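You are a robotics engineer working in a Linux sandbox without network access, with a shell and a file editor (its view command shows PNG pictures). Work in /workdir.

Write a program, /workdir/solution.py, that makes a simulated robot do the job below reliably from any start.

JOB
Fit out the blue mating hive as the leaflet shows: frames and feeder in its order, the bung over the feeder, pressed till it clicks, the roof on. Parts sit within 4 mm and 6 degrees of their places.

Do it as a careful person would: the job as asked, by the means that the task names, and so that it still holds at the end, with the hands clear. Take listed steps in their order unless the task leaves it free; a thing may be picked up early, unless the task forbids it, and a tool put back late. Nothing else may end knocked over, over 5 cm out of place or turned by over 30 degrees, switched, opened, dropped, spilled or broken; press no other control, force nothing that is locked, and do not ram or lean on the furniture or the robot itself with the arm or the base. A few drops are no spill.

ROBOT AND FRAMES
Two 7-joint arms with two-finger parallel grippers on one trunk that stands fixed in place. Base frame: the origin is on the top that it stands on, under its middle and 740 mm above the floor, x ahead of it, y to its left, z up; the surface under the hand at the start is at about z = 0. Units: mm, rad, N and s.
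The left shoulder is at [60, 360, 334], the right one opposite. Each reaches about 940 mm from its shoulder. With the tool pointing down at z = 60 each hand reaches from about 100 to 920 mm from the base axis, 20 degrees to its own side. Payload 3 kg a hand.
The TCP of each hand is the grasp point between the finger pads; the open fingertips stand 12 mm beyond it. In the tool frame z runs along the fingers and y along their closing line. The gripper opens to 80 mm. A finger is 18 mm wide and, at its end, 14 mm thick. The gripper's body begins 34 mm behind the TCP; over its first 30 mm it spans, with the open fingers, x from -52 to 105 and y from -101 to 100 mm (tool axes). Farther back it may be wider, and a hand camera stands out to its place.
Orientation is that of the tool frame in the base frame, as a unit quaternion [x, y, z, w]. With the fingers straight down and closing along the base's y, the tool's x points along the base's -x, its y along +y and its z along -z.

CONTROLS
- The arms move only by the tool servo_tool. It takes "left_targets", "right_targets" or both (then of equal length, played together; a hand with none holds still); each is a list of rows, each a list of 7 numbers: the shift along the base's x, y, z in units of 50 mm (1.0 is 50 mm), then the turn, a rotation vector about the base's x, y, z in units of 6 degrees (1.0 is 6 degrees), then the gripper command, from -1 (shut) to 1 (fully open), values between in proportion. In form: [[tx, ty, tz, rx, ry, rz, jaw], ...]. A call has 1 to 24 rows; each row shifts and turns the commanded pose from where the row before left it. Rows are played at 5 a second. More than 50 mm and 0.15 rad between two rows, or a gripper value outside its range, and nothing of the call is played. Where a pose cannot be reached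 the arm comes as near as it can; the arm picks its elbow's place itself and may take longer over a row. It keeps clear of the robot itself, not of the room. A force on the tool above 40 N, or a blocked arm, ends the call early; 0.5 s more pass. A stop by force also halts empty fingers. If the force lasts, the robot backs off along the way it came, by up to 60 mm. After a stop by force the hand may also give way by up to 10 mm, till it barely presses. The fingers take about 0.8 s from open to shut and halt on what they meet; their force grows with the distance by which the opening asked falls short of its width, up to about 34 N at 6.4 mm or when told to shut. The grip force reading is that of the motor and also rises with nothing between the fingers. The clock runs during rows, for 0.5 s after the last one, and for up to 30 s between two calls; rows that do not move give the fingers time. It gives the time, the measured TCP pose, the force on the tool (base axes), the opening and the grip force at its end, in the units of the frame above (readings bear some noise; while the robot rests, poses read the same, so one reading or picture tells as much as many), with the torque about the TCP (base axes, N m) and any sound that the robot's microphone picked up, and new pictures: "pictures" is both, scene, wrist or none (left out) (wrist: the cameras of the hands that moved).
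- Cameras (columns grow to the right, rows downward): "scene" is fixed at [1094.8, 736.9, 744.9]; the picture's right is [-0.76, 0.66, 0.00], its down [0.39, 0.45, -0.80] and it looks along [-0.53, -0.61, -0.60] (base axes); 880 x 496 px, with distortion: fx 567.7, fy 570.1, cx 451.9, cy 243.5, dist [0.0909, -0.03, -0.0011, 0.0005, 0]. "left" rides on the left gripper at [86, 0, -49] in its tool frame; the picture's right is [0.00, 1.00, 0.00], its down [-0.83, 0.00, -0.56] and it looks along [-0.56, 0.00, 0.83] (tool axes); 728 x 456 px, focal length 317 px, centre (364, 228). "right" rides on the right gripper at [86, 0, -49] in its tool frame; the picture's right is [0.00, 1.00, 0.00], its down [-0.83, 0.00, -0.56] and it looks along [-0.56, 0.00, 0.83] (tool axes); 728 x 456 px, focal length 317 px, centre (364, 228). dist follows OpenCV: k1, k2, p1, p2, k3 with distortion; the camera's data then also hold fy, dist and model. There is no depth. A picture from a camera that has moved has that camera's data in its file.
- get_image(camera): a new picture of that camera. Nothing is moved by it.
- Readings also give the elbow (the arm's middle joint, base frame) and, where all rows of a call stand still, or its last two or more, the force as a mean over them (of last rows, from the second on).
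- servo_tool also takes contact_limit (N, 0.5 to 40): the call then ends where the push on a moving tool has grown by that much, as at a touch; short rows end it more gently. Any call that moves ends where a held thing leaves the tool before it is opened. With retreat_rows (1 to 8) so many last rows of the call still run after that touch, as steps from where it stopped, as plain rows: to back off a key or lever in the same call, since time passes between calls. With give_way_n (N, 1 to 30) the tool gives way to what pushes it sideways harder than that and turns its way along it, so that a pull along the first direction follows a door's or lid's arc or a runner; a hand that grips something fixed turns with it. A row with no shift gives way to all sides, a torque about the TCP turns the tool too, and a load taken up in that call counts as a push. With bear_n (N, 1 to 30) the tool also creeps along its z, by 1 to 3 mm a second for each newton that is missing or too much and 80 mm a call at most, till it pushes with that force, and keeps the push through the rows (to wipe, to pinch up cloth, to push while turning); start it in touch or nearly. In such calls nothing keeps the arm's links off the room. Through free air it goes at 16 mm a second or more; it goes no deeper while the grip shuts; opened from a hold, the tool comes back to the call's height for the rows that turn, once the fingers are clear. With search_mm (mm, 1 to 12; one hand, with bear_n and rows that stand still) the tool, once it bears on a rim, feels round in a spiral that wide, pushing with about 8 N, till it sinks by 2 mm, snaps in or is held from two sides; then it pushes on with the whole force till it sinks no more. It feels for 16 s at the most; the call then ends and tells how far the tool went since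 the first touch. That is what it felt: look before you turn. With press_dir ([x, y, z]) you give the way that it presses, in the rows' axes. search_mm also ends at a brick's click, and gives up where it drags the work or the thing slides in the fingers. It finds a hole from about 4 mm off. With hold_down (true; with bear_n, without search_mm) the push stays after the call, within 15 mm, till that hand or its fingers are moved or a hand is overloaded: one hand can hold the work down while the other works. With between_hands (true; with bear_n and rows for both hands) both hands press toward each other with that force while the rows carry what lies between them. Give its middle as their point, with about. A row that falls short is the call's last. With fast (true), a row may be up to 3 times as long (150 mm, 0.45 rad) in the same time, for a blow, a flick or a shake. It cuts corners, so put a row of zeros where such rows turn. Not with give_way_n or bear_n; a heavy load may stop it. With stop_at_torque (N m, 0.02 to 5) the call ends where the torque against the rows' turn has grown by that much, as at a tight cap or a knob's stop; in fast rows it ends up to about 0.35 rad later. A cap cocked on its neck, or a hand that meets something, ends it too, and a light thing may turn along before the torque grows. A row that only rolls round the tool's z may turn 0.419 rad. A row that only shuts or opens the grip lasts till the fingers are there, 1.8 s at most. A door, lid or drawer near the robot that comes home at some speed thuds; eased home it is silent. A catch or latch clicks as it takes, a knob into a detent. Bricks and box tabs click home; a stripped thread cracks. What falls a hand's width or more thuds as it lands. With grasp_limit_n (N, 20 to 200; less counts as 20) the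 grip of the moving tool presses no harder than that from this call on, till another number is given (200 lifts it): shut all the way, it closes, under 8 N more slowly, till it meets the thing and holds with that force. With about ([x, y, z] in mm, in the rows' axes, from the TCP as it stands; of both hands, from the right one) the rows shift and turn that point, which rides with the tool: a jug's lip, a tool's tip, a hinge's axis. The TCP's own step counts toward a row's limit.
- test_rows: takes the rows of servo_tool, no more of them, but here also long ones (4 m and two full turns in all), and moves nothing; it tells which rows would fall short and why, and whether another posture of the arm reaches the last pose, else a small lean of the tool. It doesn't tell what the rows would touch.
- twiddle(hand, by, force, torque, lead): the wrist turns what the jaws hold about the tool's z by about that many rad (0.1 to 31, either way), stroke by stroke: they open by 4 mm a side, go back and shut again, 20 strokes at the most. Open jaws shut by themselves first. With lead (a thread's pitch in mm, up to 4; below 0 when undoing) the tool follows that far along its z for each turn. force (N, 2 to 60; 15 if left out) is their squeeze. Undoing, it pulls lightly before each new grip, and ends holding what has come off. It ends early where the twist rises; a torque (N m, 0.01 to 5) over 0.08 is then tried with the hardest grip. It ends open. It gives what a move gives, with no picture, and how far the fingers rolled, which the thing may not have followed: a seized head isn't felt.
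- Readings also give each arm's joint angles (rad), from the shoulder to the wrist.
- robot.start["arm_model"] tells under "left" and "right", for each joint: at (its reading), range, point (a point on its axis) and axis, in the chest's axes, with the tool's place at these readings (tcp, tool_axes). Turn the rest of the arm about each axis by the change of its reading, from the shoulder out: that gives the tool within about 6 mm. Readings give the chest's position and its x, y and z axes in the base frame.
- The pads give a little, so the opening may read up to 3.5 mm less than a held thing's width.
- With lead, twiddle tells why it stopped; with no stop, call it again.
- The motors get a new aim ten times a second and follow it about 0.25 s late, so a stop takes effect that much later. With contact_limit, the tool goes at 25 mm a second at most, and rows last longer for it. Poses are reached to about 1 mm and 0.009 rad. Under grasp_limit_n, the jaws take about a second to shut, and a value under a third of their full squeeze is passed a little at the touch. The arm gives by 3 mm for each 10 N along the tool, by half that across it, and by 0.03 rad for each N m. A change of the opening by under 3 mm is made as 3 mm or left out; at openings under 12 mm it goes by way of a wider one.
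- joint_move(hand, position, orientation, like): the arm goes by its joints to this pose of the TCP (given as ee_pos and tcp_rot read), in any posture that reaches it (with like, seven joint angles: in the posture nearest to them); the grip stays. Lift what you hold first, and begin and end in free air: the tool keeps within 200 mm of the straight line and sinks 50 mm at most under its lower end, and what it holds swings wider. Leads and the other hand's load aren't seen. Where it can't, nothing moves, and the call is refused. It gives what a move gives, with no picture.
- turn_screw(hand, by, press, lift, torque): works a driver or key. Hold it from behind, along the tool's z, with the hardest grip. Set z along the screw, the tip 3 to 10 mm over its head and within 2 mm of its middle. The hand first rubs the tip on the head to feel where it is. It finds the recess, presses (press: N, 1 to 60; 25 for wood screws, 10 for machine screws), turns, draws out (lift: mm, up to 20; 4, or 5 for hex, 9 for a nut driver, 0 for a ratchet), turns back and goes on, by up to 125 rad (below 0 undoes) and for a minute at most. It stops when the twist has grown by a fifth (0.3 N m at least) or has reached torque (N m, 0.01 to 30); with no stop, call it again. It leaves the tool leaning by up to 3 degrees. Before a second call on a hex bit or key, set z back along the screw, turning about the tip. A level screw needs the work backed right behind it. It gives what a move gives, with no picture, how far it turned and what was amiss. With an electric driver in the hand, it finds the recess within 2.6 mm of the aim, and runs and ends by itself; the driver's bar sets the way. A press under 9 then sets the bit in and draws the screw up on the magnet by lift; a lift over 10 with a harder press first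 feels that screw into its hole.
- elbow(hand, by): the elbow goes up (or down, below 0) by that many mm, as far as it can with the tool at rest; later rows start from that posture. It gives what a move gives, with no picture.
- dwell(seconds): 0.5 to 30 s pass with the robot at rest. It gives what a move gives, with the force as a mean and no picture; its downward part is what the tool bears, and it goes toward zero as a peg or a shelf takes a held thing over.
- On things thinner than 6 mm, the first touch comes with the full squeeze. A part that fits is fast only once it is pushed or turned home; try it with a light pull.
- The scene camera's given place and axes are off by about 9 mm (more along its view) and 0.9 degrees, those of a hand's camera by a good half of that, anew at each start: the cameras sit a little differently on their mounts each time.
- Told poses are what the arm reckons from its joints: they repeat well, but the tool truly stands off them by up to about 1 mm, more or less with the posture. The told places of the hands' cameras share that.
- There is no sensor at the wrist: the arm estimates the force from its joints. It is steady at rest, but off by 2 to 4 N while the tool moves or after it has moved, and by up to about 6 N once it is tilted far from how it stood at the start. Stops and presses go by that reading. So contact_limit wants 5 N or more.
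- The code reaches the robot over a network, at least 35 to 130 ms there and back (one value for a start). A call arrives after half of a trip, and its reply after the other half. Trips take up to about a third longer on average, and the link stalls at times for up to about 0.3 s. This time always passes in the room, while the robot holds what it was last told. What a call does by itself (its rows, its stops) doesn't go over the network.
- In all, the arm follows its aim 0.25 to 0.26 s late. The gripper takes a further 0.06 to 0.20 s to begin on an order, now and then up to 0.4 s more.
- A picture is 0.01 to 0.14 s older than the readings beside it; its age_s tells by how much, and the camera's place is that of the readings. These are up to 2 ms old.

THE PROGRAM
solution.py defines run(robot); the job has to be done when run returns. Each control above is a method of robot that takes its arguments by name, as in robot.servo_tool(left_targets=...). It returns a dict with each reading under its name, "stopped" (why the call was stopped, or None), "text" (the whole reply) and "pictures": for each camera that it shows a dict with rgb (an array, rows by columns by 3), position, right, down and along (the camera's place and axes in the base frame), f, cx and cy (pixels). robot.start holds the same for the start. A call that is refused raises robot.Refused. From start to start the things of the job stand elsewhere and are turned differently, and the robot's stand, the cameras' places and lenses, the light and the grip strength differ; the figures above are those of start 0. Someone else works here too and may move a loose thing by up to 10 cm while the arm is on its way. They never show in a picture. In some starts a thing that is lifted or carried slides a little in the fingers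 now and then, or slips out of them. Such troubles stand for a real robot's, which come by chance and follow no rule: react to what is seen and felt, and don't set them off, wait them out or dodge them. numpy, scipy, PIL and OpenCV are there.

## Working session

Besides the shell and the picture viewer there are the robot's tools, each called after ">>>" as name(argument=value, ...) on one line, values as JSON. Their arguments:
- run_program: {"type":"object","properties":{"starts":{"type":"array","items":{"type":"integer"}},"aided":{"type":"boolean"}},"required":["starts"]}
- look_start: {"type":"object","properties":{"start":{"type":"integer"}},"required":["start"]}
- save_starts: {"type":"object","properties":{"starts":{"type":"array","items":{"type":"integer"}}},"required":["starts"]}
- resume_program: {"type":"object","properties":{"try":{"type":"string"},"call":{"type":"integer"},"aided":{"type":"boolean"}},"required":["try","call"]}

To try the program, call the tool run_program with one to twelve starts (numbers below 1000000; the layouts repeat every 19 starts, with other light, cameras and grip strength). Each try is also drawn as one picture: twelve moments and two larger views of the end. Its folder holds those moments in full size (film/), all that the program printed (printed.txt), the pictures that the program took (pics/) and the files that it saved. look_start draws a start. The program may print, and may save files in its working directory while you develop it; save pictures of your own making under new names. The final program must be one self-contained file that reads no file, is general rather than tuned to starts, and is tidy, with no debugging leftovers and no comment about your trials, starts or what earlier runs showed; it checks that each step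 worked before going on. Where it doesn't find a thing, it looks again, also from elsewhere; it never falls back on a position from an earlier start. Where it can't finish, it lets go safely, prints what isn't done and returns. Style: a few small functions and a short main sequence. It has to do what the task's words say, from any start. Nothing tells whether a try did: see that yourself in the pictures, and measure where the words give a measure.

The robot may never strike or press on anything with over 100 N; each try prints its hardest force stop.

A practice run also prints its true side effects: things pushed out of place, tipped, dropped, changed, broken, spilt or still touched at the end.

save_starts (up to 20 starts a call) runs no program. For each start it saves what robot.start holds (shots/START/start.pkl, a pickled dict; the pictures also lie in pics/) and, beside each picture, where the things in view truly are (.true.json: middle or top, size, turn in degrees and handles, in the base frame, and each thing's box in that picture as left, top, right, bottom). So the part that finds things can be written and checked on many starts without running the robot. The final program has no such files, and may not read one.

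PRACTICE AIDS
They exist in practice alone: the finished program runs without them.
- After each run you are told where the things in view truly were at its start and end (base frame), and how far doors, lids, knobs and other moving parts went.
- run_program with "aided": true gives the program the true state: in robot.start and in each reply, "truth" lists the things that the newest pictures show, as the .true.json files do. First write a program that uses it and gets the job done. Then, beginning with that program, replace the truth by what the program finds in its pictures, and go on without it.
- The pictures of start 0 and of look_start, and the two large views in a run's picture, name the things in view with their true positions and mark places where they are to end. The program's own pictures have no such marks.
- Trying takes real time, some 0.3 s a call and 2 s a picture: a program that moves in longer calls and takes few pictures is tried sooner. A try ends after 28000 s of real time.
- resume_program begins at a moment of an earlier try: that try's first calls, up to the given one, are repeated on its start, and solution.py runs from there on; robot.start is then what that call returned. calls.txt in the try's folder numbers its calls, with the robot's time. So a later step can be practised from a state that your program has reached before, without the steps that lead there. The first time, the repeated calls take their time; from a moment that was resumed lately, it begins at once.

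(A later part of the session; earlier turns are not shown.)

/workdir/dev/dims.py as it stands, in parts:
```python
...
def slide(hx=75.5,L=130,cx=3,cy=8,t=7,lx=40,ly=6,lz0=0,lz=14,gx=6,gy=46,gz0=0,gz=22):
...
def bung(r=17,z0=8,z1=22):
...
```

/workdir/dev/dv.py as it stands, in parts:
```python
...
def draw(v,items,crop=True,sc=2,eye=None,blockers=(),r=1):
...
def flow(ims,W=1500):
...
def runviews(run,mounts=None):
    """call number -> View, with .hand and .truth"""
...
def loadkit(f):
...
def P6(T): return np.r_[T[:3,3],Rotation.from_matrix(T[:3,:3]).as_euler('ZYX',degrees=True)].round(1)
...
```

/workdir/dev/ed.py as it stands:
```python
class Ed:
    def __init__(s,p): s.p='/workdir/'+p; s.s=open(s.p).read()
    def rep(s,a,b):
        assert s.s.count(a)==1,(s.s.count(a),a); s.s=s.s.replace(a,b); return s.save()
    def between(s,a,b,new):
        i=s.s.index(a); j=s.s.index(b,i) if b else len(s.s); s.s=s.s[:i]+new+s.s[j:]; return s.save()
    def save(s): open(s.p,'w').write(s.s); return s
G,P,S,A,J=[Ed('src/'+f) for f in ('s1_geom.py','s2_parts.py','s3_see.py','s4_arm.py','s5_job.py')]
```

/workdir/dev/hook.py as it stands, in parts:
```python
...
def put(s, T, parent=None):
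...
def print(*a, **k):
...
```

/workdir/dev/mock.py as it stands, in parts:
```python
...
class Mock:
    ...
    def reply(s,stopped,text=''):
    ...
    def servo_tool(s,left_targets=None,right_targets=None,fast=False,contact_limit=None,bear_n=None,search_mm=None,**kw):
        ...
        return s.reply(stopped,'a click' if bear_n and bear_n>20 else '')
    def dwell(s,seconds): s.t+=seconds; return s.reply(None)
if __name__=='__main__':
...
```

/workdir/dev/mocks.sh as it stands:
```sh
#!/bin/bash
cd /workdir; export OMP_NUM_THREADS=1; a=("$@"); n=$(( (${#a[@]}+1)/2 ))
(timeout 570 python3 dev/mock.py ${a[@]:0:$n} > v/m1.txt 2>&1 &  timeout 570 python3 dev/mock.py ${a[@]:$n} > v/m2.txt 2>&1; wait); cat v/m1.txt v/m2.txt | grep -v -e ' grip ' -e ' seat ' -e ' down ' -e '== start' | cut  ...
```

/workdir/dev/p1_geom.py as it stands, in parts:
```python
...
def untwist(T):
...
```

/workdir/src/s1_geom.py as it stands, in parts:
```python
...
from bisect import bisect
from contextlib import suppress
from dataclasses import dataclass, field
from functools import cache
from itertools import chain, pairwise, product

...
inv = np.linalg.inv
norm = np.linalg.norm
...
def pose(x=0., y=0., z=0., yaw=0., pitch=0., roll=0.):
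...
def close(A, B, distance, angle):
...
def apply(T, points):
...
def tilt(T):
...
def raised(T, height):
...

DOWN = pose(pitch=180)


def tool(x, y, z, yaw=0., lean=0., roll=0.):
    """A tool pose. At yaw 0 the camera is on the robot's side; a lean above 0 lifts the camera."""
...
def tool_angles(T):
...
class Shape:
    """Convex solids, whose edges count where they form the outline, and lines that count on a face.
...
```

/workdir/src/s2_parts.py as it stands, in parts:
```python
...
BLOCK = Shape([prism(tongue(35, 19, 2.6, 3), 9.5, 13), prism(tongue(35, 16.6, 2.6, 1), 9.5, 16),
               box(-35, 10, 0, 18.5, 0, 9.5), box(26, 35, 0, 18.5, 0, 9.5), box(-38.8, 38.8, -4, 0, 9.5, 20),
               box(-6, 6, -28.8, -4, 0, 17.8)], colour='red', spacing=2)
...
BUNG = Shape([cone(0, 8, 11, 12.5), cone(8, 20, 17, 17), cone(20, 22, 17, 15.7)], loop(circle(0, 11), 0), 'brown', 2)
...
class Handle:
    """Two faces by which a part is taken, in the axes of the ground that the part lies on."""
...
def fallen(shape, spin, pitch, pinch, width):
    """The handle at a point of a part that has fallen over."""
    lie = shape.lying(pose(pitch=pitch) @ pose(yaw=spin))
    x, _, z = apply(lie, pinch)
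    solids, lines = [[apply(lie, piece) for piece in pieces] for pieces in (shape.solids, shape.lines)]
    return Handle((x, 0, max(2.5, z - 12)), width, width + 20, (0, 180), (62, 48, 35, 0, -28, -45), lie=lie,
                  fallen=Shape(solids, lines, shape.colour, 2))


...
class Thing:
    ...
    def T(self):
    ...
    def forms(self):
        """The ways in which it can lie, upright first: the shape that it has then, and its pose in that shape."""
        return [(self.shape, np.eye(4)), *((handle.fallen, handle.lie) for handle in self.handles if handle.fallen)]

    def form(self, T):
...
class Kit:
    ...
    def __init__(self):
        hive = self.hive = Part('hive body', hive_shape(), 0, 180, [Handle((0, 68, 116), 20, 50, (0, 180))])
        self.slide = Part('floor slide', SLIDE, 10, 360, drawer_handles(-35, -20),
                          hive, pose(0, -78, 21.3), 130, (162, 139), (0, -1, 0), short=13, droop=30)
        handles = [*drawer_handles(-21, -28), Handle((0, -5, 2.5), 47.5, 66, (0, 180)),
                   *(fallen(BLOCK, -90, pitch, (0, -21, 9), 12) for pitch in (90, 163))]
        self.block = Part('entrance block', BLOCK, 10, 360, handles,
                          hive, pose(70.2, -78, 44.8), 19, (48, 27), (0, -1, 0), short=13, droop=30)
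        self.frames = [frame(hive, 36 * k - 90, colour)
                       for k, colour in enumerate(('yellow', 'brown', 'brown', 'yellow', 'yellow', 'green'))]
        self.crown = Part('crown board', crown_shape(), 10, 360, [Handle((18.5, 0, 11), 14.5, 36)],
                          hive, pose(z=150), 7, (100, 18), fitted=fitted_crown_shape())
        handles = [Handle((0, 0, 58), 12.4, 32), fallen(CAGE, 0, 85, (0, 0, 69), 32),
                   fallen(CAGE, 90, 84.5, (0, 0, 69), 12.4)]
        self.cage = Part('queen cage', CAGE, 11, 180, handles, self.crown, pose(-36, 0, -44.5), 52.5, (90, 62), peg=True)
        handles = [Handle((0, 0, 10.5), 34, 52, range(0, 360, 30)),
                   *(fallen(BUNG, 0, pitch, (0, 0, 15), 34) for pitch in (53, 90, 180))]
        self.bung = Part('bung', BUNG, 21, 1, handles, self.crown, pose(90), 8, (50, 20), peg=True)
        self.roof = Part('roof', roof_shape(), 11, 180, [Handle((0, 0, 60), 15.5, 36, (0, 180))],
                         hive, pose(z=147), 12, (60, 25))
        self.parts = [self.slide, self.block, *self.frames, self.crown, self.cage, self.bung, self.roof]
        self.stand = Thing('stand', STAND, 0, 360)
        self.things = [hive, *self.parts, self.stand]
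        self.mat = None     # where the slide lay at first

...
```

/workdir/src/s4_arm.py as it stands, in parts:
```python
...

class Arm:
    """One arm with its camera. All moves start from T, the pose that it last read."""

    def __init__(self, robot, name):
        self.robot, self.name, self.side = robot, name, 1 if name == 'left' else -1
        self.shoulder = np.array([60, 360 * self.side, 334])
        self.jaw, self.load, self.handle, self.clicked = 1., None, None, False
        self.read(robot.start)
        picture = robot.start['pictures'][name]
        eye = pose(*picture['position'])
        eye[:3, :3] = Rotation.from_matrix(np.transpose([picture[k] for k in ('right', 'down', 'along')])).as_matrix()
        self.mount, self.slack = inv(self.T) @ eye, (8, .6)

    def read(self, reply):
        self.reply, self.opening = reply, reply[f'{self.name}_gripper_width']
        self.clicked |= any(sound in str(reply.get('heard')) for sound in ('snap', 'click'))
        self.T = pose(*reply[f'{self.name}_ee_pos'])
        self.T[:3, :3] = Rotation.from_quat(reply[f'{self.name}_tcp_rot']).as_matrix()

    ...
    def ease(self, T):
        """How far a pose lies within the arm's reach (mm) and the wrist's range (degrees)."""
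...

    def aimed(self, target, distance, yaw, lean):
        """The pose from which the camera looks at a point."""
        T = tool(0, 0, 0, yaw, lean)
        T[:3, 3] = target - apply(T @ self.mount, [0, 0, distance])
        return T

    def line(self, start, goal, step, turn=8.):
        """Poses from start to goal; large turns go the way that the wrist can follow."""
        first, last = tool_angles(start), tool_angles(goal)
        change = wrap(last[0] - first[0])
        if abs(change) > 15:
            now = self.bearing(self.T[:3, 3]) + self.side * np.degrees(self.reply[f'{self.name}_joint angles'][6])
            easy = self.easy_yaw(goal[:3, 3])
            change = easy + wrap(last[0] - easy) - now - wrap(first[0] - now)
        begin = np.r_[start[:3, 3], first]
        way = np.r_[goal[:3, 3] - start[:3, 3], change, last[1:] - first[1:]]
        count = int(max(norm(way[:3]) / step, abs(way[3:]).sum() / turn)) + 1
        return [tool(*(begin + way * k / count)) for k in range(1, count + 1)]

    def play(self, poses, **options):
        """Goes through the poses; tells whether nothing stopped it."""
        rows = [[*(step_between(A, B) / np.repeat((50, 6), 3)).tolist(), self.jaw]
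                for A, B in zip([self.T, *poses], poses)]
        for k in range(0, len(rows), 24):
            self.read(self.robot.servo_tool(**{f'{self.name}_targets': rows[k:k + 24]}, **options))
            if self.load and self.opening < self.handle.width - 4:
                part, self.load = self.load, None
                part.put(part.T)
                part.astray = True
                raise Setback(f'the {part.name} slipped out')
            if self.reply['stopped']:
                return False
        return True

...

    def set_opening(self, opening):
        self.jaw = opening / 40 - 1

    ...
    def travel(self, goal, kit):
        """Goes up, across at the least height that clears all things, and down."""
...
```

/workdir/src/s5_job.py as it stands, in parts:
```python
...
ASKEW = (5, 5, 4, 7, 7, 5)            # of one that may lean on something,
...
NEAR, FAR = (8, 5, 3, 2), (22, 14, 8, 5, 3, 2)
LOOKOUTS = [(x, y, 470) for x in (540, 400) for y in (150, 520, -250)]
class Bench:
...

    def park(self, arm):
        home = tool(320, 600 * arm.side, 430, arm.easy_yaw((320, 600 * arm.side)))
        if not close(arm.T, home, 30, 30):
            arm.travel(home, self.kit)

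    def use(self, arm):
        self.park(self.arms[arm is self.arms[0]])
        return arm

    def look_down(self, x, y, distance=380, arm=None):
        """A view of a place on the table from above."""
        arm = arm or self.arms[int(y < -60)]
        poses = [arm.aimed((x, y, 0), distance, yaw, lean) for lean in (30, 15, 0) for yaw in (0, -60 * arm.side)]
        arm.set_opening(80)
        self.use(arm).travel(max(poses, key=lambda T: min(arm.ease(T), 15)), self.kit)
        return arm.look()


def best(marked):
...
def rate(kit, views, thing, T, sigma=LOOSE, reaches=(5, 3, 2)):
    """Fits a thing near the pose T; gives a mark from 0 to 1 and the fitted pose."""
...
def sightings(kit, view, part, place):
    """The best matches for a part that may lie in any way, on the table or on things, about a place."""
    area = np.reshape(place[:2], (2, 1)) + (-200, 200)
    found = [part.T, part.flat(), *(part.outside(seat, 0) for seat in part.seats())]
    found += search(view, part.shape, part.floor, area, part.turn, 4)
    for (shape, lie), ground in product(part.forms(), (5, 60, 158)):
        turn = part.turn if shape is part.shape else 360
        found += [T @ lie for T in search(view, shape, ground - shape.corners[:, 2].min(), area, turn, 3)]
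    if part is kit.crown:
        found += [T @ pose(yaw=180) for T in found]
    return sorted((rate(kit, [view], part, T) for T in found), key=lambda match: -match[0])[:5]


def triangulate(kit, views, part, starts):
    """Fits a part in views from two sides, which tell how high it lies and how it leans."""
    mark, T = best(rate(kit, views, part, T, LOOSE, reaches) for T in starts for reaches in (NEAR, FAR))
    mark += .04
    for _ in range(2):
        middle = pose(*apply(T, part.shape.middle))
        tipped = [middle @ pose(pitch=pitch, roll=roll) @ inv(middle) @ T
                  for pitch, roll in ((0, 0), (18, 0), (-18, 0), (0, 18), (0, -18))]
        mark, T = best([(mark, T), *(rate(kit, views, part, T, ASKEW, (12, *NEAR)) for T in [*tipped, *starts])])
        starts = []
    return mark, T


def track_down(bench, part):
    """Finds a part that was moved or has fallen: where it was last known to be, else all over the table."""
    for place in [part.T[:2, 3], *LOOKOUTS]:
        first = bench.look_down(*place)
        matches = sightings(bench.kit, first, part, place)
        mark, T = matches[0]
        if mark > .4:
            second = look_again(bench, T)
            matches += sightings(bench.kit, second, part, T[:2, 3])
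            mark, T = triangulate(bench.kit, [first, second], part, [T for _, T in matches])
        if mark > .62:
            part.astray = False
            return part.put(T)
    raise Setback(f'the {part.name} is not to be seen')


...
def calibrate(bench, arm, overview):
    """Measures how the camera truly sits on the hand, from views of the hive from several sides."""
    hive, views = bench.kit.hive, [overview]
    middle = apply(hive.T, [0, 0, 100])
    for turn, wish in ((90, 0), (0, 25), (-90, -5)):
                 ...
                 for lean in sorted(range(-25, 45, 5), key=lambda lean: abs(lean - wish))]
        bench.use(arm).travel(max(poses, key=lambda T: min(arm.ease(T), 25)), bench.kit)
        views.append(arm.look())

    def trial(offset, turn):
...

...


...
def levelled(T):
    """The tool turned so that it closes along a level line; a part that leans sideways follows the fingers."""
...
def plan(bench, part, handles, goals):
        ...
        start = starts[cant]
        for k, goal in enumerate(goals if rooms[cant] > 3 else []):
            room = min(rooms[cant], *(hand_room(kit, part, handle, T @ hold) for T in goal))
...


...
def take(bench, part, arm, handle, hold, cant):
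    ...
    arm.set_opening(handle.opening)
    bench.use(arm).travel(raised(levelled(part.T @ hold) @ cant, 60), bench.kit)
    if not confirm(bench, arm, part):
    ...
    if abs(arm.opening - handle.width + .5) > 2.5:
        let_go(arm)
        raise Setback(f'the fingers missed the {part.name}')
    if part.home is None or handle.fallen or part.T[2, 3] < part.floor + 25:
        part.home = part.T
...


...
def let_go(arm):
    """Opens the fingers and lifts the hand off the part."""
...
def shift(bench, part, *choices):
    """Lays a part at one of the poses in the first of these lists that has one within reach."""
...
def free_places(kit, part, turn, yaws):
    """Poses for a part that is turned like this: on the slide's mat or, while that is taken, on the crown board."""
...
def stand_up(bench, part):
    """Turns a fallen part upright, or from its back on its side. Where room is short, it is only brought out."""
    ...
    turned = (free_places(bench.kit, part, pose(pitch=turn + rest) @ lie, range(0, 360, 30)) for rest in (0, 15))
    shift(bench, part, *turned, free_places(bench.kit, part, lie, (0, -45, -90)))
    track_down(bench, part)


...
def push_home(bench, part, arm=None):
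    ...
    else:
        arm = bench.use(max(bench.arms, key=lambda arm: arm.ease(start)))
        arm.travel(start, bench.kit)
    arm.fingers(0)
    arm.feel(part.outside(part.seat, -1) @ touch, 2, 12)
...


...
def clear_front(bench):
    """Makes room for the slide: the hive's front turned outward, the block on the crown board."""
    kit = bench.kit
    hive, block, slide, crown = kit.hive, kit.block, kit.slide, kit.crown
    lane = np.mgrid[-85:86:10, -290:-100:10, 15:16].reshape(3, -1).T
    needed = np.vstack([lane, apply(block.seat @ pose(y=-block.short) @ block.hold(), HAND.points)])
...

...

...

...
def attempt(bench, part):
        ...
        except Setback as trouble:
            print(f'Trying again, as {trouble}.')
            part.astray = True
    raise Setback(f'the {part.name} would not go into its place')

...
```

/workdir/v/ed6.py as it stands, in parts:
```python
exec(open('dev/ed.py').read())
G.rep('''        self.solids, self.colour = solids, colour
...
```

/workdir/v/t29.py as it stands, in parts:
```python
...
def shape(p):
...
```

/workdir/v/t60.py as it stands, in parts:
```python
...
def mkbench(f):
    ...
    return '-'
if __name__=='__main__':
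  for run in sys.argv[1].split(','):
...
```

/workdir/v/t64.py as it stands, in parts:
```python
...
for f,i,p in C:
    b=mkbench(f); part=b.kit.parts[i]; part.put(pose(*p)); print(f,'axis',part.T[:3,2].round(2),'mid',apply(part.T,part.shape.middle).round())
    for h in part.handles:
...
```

View /workdir/v/a.png

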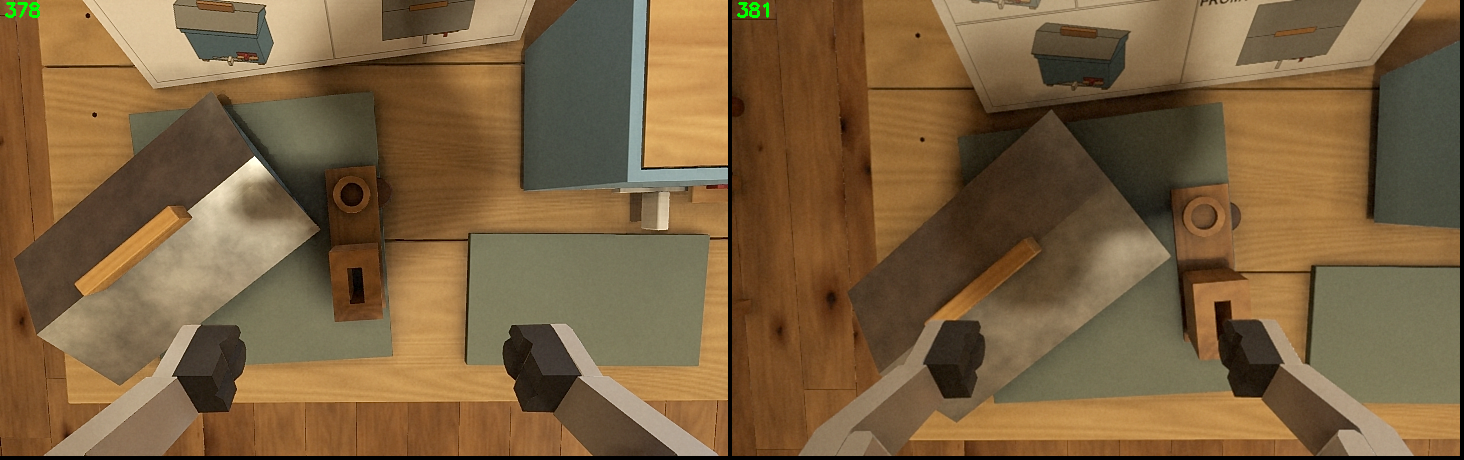

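```bash
cd /workdir; export OMP_NUM_THREADS=1; cp -r src v/src_018; python3 - <<'E'
exec(open('dev/ed.py').read())
G.rep('''DOWN = pose(pitch=180)
''','''def unspun(T):
    """The pose of a round thing, spun about its axis till its y is level."""
    return pose(*T[:3, 3], np.degrees(np.arctan2(T[1, 2], T[0, 2])), tilt(T))


DOWN = pose(pitch=180)
''')
P.rep('''    return Handle((x, 0, max(2.5, z - 12)), width, width + 20, (0, 180), (62, 48, 35, 0, -28, -45), lie=lie,
                  fallen=Shape(solids, lines, shape.colour, 2))''','''    low = max(2.5, z - 12)
    return Handle((x, 0, low), width, width + 20, (0, 180), (62, 48, 35, 0, -28, -45), (0, max(3, z - 5 - low)),
                  lie=lie, fallen=Shape(solids, lines, shape.colour, 2))''')
A.rep('''class Arm:
''','''POSTURE = [0, 0, 0, 2.2, 0, 1, 0]    # joint angles with the elbow up


class Arm:
''')
A.rep('''        self.reply, self.opening = reply, reply[f'{self.name}_gripper_width']
''','''        self.opening, self.joints = reply[f'{self.name}_gripper_width'], reply[f'{self.name}_joint angles']
''')
A.rep("np.degrees(self.reply[f'{self.name}_joint angles'][6])","np.degrees(self.joints[6])")
A.rep('''            self.read(self.robot.servo_tool(**{f'{self.name}_targets': rows[k:k + 24]}, **options))
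''','''            reply = self.robot.servo_tool(**{f'{self.name}_targets': rows[k:k + 24]}, **options)
            self.read(reply)
''')
A.rep("if self.reply['stopped']:","if reply['stopped']:")
A.rep('''    def aimed(self''','''    def post(self, outward, distance):
        """A pose high above all things, at an angle and a distance from the shoulder."""
        return pose(*self.shoulder[:2], 0, outward * self.side) @ tool(distance, 0, 450, -45 * self.side)

    def aimed(self''')
A.rep('''    def set_opening(self''','''    def untwist(self):
        """Brings the joints into their usual posture; the tool ends where it is."""
        with suppress(self.robot.Refused):
            self.read(self.robot.joint_move(hand=self.name, position=self.T[:3, 3].tolist(), like=POSTURE,
                                            orientation=Rotation.from_matrix(self.T[:3, :3]).as_quat().tolist()))

    def set_opening(self''')
A.rep('''        self.jaw, self.load''','''        self.home = self.post(43, 355)
        self.jaw, self.load''')
J.between("    def park(self, arm):","    def look_down",'''    def park(self, arm):
        if not close(arm.T, arm.home, 30, 30):
            arm.travel(arm.home, self.kit)

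    def send(self, arm, goal):
        """Takes an empty hand to a pose; an arm that was parked or is twisted first gets its usual posture."""
        self.park(self.arms[arm is self.arms[0]])
        if close(arm.T, arm.home, 30, 30) or abs(arm.joints[0]) > 1.7:
            arm.travel(arm.post(0, np.clip(norm(goal[:2, 3] - arm.shoulder[:2]), 400, 550)), self.kit)
            arm.untwist()
        arm.travel(goal, self.kit)

''')
J.rep("self.use(arm).travel(max(poses, key=lambda T: min(arm.ease(T), 15)), self.kit)","self.send(arm, max(poses, key=lambda T: min(arm.ease(T), 15)))")
J.rep("bench.use(arm).travel(max(poses, key=lambda T: min(arm.ease(T), 25)), bench.kit)","bench.send(arm, max(poses, key=lambda T: min(arm.ease(T), 25)))")
J.rep("bench.use(arm).travel(raised(levelled(part.T @ hold) @ cant, 60), bench.kit)","bench.send(arm, raised(levelled(part.T @ hold) @ cant, 60))")
J.rep('''        arm = bench.use(max(bench.arms, key=lambda arm: arm.ease(start)))
        arm.travel(start, bench.kit)
''','''        arm = max(bench.arms, key=lambda arm: arm.ease(start))
        bench.send(arm, start)
''')
J.rep('''    return sorted((rate(kit, [view], part, T) for T in found), key=lambda match: -match[0])[:5]
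''','''    matches = sorted((rate(kit, [view], part, T) for T in found), key=lambda match: -match[0])
    of_each_form = {part.form(T)[0]: (mark, T) for mark, T in matches[:2:-1]}
    return [*matches[:3], *of_each_form.values()]
''')
J.rep('''    for place in [part.T[:2, 3], *LOOKOUTS]:
        first''','''    for place, enough in zip([part.T[:2, 3], *LOOKOUTS], chain([.65], repeat(.73))):
        first''')
J.rep('''        if mark > .62:
            part.astray = False
            return part.put(T)''','''        if mark > enough:
            part.astray = False
            return part.put(unspun(T) if part.turn == 1 else T)''')
G.rep("from itertools import chain, pairwise, product","from itertools import chain, pairwise, product, repeat")
J.rep('''    shift(bench, part, *turned, free_places(bench.kit, part, lie, (0, -45, -90)))
''','''    moved = (free_places(bench.kit, part, lie, yaws) for yaws in ((0, -45, -90), range(45, 226, 45)))
    shift(bench, part, *turned, *moved)
''')
J.rep('''    let_go(arm)
    if arm.clicked:
        bung.put''','''    with suppress(Setback):    # after a press the hand ends lower than it aims
        let_go(arm)
    if arm.clicked:
        bung.put''')
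J.rep('''    kit = bench.kit
    for _ in range(9):
        try:''','''    kit, troubles = bench.kit, Counter()
    for _ in range(10):
        try:''')
J.rep('''            print(f'Trying again, as {trouble}.')
            part.astray = True
''','''            troubles[str(trouble)] += 1
            if troubles[str(trouble)] > 3:
                raise
            print(f'Trying again, as {trouble}.')
            part.astray = True
''')
G.rep("from contextlib import","from collections import Counter\nfrom contextlib import")
E
grep -n "reply\|\.use(" src/*.py dev/hook.py | cut -c1-140; sed -i 's/part.put(pose(\*p))/part.put(unspun(pose(*p)) if i==10 else pose(*p))/' v/t64.py; python3 v/t64.py; grep -B12 -A3 "^#83 " runs/018_start69/trace.txt | grep -e PIC -e put | cut -c1-120
```

```text
src/s4_arm.py:22:    def read(self, reply):
src/s4_arm.py:23:        self.opening, self.joints = reply[f'{self.name}_gripper_width'], reply[f'{self.name}_joint angles']
src/s4_arm.py:24:        self.clicked |= any(sound in str(reply.get('heard')) for sound in ('snap', 'click'))
src/s4_arm.py:25:        self.T = pose(*reply[f'{self.name}_ee_pos'])
src/s4_arm.py:26:        self.T[:3, :3] = Rotation.from_quat(reply[f'{self.name}_tcp_rot']).as_matrix()
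src/s4_arm.py:78:            reply = self.robot.servo_tool(**{f'{self.name}_targets': rows[k:k + 24]}, **options)
src/s4_arm.py:79:            self.read(reply)
src/s4_arm.py:85:            if reply['stopped']:
018_start69/state_10_* axis [-0.98 -0.09 -0.15] mid [514. -42.  30.]
- 0.7
018_start74/state_10_* axis [-0.03  0.99 -0.1 ] mid [ 505. -316.   29.]
- 0.7
018_start73/state_9_* axis [-0.93  0.07 -0.36] mid [ 514. -249.   61.]
- 1.3
#79 refresh>look_down PIC left
    put refresh hive body [395.4 231.9   0.1  89.0  -0.0  -0.0] mark 0.98
#81 track_down>look_down PIC left
#83 track_down>look_again>look_down PIC left
    put track_down entrance block [631.3 354.7  11.5 155.7   9.5 -17.4] mark 0.76
#85 take>confirm PIC left
```

```bash
cd /workdir; export OMP_NUM_THREADS=1; cat >> v/t64.py <<'E'
    lie=part.form(part.T)[1]; print('mat',b.kit.mat,b.kit.slide.parent is not None,len(free_places(b.kit,part,lie,(0,-45,-90))))
E
python3 v/t64.py v | cut -c1-100 | awk 'NR<=27 || (NR>27 && !/body -[0-9][0-9]/)'
```

```text
018_start69/state_10_* axis [-0.98 -0.09 -0.15] mid [514. -42.  30.]
[509.7 -42.5  30.5] [-175.   71.    0.] body -51 tips -29 low -4 [-207, -151]
[508.7 -42.6  37.5] [-175.   71.    0.] body -50 tips -26 low 2 [-206, -151]
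[509.5 -42.5  31.7] [-175.   57.    0.] body -19 tips -29 low 11 [-181, -163]
[508.5 -42.6  38.6] [-175.   57.    0.] body -18 tips -25 low 18 [-181, -163]
[509.5 -42.5  31.9] [-175.   44.    0.] body 2 tips -29 low 27 [-144, -154]
[508.5 -42.6  38.9] [-175.   44.    0.] body 9 tips -25 low 34 [-143, -153]
[509.9 -42.5  29. ] [-175.    9.    0.] body 7 tips -29 low 59 [37, 46]
[508.9 -42.6  35.9] [-175.    9.    0.] body 13 tips -28 low 66 [45, 48]
[509.5 -42.5  31.8] [-175.  -19.   -0.] body -11 tips -29 low 42 [48, 48]
[508.5 -42.6  38.7] [-175.  -19.   -0.] body -11 tips -25 low 49 [48, 48]
[509.5 -42.5  31.8] [-175.  -36.    0.] body -20 tips -29 low 8 [48, 48]
[508.5 -42.6  38.7] [-175.  -36.    0.] body -13 tips -25 low 15 [48, 48]
[509.7 -42.5  30.5] [ 5. 53.  0.] body -33 tips -29 low 14 [35, 48]
[508.7 -42.6  37.5] [ 5. 53.  0.] body -26 tips -25 low 21 [37, 48]
[509.5 -42.5  31.7] [ 5. 39.  0.] body -22 tips -29 low 31 [48, 48]
[508.5 -42.6  38.6] [ 5. 39.  0.] body -15 tips -25 low 38 [48, 48]
[509.5 -42.5  31.9] [ 5. 26. -0.] body -12 tips -29 low 46 [48, 48]
[508.5 -42.6  38.9] [ 5. 26. -0.] body -9 tips -25 low 53 [48, 48]
[509.9 -42.5  29. ] [ 5. -9.  0.] body 7 tips -29 low 59 [37, 46]
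[508.9 -42.6  35.9] [ 5. -9.  0.] body 13 tips -28 low 66 [45, 48]
[509.5 -42.5  31.8] [  5. -37.   0.] body 6 tips -29 low 8 [-117, -134]
[508.5 -42.6  38.7] [  5. -37.   0.] body 13 tips -25 low 15 [-116, -132]
[509.5 -42.5  31.8] [  5. -54.   0.] body -11 tips -29 low -24 [-174, -163]
[508.5 -42.6  38.7] [  5. -54.   0.] body -10 tips -25 low -17 [-173, -164]
- 1.1
mat [599.95 156.11] True 9
018_start74/state_10_* axis [-0.03  0.99 -0.1 ] mid [ 505. -316.   29.]
[ 505.  -311.7   28.7] [92.  6.  0.] body -2 tips -2 low 60 [-7, 48]
[ 505.  -311.    35.7] [92.  6.  0.] body 1 tips -2 low 67 [-7, 48]
[ 505.  -310.7   38.6] [-88.  29.   0.] body -6 tips 1 low 50 [-108, 20]
[ 505.  -311.7   28.7] [-88.  -6.   0.] body 1 tips -2 low 60 [0, 20]
[ 505.  -311.    35.7] [-88.  -6.   0.] body 1 tips -2 low 67 [1, 20]
- 0.7
mat [615.59 -56.34] True 9
018_start73/state_9_* axis [-0.93  0.07 -0.36] mid [ 514. -249.   61.]
[ 482.1 -246.2   51. ] [176.  26.   0.] body -3 tips -2 low 66 [-82, -121]
[ 480.  -246.1   55.5] [176.  26.   0.] body -3 tips 1 low 71 [-84, -122]
[ 480.9 -246.1   53.5] [176.  -2.   0.] body 2 tips -1 low 87 [48, 44]
[ 478.7 -246.    58. ] [176.  -2.   0.] body 2 tips 2 low 91 [48, 45]
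[ 480.9 -246.1   53.6] [176. -19.   0.] body -1 tips -1 low 65 [8, 44]
[ 478.7 -246.    58. ] [176. -19.   0.] body 3 tips 3 low 69 [10, 45]
[ 481.5 -246.2   52.4] [-4. 36. -0.] body -3 tips -1 low 56 [-38, 48]
[ 479.3 -246.    56.9] [-4. 36. -0.] body -1 tips 3 low 60 [-35, 48]
[ 481.  -246.1   53.4] [-4. 22.  0.] body 7 tips -1 low 73 [0, 48]
[ 478.8 -246.    57.9] [-4. 22.  0.] body 6 tips 3 low 77 [2, 48]
[ 480.8 -246.1   53.7] [-4.  9.  0.] body 3 tips -1 low 84 [33, 48]
[ 478.7 -246.    58.2] [-4.  9.  0.] body 2 tips 2 low 88 [35, 48]
[ 482.1 -246.2   51. ] [ -4. -26.   0.] body -3 tips -2 low 48 [-82, -121]
[ 480.  -246.1   55.5] [ -4. -26.   0.] body -3 tips 1 low 53 [-84, -122]
- 1.5
mat [593.77 -41.74] True 3
```

```bash
cd /workdir; export OMP_NUM_THREADS=1; python3 - <<'E'
exec(open('dev/ed.py').read())
G.rep("from dataclasses import dataclass, field","from dataclasses import dataclass, field, replace")
P.rep('''        handles = [Handle((0, 0, 10.5), 34, 52, range(0, 360, 30)),
                   *(fallen(BUNG, 0, pitch, (0, 0, 15), 34) for pitch in (53, 90, 180))]
''','''        tipped, rolling, upturned = (fallen(BUNG, 0, pitch, (0, 0, 15), 34) for pitch in (53, 90, 180))
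        by_its_ends = replace(rolling, tips=(0, 0, 5), width=22, opening=36, yaws=(90, -90), leans=(0, 20, -20))
        handles = [Handle((0, 0, 10.5), 34, 52, range(0, 360, 30), rises=(0, 2)), tipped, rolling, upturned, by_its_ends]
''')
P.rep("return [(self.shape, np.eye(4)), *((handle.fallen, handle.lie) for handle in self.handles if handle.fallen)]",
 "return {self.shape: np.eye(4), **{handle.fallen: handle.lie for handle in self.handles if handle.fallen}}.items()")
J.rep("enumerate(goals if rooms[cant] > 3 else [])","enumerate(goals if rooms[cant] > (0 if handle.fallen else 3) else [])")
E
cat > v/t64.py <<'E'
exec(open('v/t60.py').read().split("if __name__")[0])
class Got(Exception): pass
def take(b,part,arm,h,hold,cant): raise Got(f"{arm.name} w{h.width} {P6(levelled(part.T@hold))[:3]} {tool_angles(levelled(part.T@hold)).round()}")
C=[('018_start69/state_10_*',10,[524.7,-41.1,31.2,-64,66.9,112.2]),('018_start74/state_10_*',10,[505.4,-326.6,30.2,-7.4,57.1,-100.7]),('018_start78/state_10_*',10,[507,-389,30,89,103,0]),('018_start73/state_9_*',9,[547.3,-251.1,73.8,-4.6,69.1,179.7])]
for f,i,p in C:
    b=mkbench(f); part=b.kit.parts[i]; part.put(unspun(pose(*p)) if i==10 else pose(*p)); t=time.time()
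    try: stand_up(b,part)
    except Exception as e: print(f,repr(e),round(time.time()-t,1))
E
python3 v/t64.py
cat > v/t65.py <<'E'
# replay two-view tracking: run part n1,n2 ...
exec(open('dev/dv.py').read())
run,i=sys.argv[1],int(sys.argv[2]); V=runviews(run); k=loadkit(f'{run}/state_{i}_*'); part=k.parts[i]
for p in sys.argv[3:]:
    a,b=map(int,p.split(',')); t=time.time(); m=sightings(k,V[a],part,part.T[:2,3]); m+=sightings(k,V[b],part,m[0][1][:2,3])
    if os.environ.get('V'): [print('  %.2f'%x,apply(T,part.shape.middle).round(),round(tilt(T))) for x,T in m]
    mark,T=triangulate(k,[V[a],V[b]],part,[T for _,T in m]); print(p,'%.2f'%mark,apply(T,part.shape.middle).round(),'tilt',round(tilt(T)),[(x['centre'],x['tilt']) for x in V[b].truth if part.name.split()[-1] in x['name']],round(time.time()-t))
E
V=1 python3 v/t65.py 018_start69 1 81,83
```

```text
018_start69/state_10_* Got('left w22 [514.  -42.1  36.6] [-85.   0.  -0.]') 2.7
018_start74/state_10_* Got('right w34 [ 505.  -311.7   28.7] [-88.  -6.   0.]') 2.9
018_start78/state_10_* Setback('the bung cannot be taken') 1.2
018_start73/state_9_* Got('left w32 [ 478.7 -246.    58. ] [176.  -2.   0.]') 2.0
  0.53 [622. 334.  19.] 0
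  0.51 [631. 356.  14.] 0
  0.49 [623. 348.  29.] 90
  0.40 [621. 334.  17.] 163
  0.24 [457. 460. 181.] 90
  0.49 [631. 359.  20.] 0
  0.73 [632. 359.  21.] 0
  0.69 [632. 358.  16.] 0
  0.60 [620. 335.  17.] 163
  0.43 [430. 493.  29.] 90
  0.43 [622. 336.  15.] 0
  0.28 [433. 458.  17.] 163
81,83 0.76 [630. 357.  22.] tilt 20 [([632.0, 359.0, 16.0], 170)] 15
```

```bash
cd /workdir; export OMP_NUM_THREADS=1; cat > v/t66.py <<'E'
exec(open('dev/dv.py').read())
V=runviews('018_start69'); k=loadkit('018_start69/state_1_*'); part=k.block; vs=[V[81],V[83]]
T0=pose(631.3,354.7,11.5,155.7,9.5,-17.4); mid=pose(*apply(T0,part.shape.middle)); ims=[]
res=[]
for ax in ('pitch','roll'):
  for dz in (0,-6):
    T=raised(T0@pose(*BLOCK.middle)@pose(**{ax:180})@pose(*-BLOCK.middle),dz)
    for sig,re in((ASKEW,(12,*NEAR)),):
        m,T2=rate(k,vs,part,T,sig,re); m,T2=rate(k,vs,part,T2,sig,re); print(ax,dz,'%.2f'%m,apply(T2,BLOCK.middle).round(),round(tilt(T2))); res.append((m,T2))
for T in (T0,best(res)[1]): ims+=[draw(v,[(BLOCK,T)],sc=4) for v in vs]
ims+=[draw(V[85],[(BLOCK,best(res)[1])],sc=2)]
cv2.imwrite('v/a.png',flow(ims))
E
python3 v/t66.py
```

```text
pitch 0 0.83 [632. 358.  17.] 168
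pitch -6 0.85 [632. 358.  17.] 168
roll 0 0.32 [631. 356.  24.] 172
roll -6 0.30 [631. 358.  23.] 163
```

View /workdir/v/a.png

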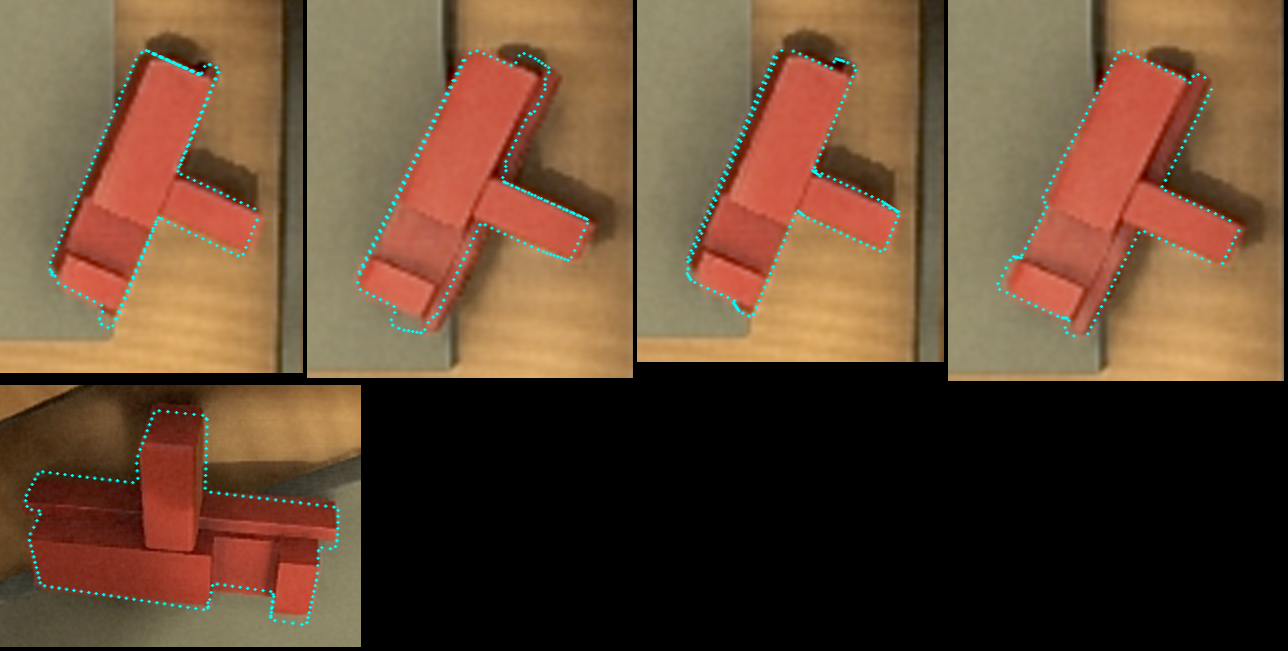

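```bash
cd /workdir; export OMP_NUM_THREADS=1; python3 - <<'E'
exec(open('dev/ed.py').read())
J.rep("((0, 0), (18, 0), (-18, 0), (0, 18), (0, -18))]","((0, 0), (18, 0), (-18, 0), (0, 18), (0, -18), (180, 0))]")
M=Ed('dev/mock.py')
if 'joint_move' not in M.s: M.rep("    def dwell(s","    def joint_move(s,**k): s.t+=1.5; return s.reply(None)\n    def dwell(s")
E
python3 v/t65.py 018_start69 1 81,83; dev/mocks.sh 0 5 15 18 7 11; python3 dev/build.py; rm -rf runs/018*/film runs/016*/film; df -h /workdir | tail -1
```

```text
81,83 0.76 [630. 357.  22.] tilt 20 [([632.0, 359.0, 16.0], 170)] 16
   MOCK t=313 !!load hits crown hive
END 0 sim 423 calls 182 pics 58 real 81 seated 12 warn 1
   MOCK t=18 !!arms near
END 5 sim 427 calls 194 pics 63 real 113 seated 12 warn 1
   MOCK t=17 !!arms near
END 15 sim 435 calls 196 pics 63 real 126 seated 12 warn 1
END 18 sim 434 calls 195 pics 63 real 107 seated 12 warn 0
END 7 sim 354 calls 168 pics 58 real 101 seated 12 warn 0
END 11 sim 420 calls 188 pics 60 real 115 seated 12 warn 0
1459 lines
/dev/vda        252G  2.3G   79G   3% /
```

```bash
cd /workdir; export OMP_NUM_THREADS=1; cat > v/t66.py <<'E'
exec(open('dev/dv.py').read())
V=runviews('018_start69'); k=loadkit('018_start69/state_1_*'); part=k.block; vs=[V[81],V[83]]
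T=pose(631.3,354.7,11.5,155.7,9.5,-17.4); middle = pose(*apply(T, part.shape.middle))
m,T2=rate(k,vs,part,middle @ pose(pitch=180) @ inv(middle) @ T,ASKEW,(12,*NEAR)); print(m,P6(T2))
E
python3 v/t66.py
```

```text
0.18856746272036903 [633.1 351.1  35.8  20.9  -7.  165.8]
```

```bash
cd /workdir; export OMP_NUM_THREADS=1; python3 - <<'E'
exec(open('dev/ed.py').read())
J.between("    mark += .04\n","def track_down",'''    mark, middle = mark + .04, part.shape.middle
    starts = [*starts, T @ pose(*middle, pitch=180) @ pose(*-middle)]
    for _ in range(2):
        pivot = pose(*apply(T, middle))
        tipped = [pivot @ pose(pitch=pitch, roll=roll) @ inv(pivot) @ T
                  for pitch, roll in ((0, 0), (18, 0), (-18, 0), (0, 18), (0, -18))]
        mark, T = best([(mark, T), *(rate(kit, views, part, T, ASKEW, (12, *NEAR)) for T in [*tipped, *starts])])
        starts = []
    return mark, T


''')
E
python3 v/t65.py 018_start69 1 81,83;python3 v/t65.py 018_start67 1 74,76 100,102; python3 dev/build.py
```

```text
81,83 0.89 [632. 358.  17.] tilt 167 [([632.0, 359.0, 16.0], 170)] 15
74,76 0.93 [594. 459.  28.] tilt 1 [([594.0, 459.0, 28.0], 0)] 15
100,102 0.92 [603. 442.  28.] tilt 4 [([603.0, 441.0, 28.0], 0)] 15
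1460 lines
```

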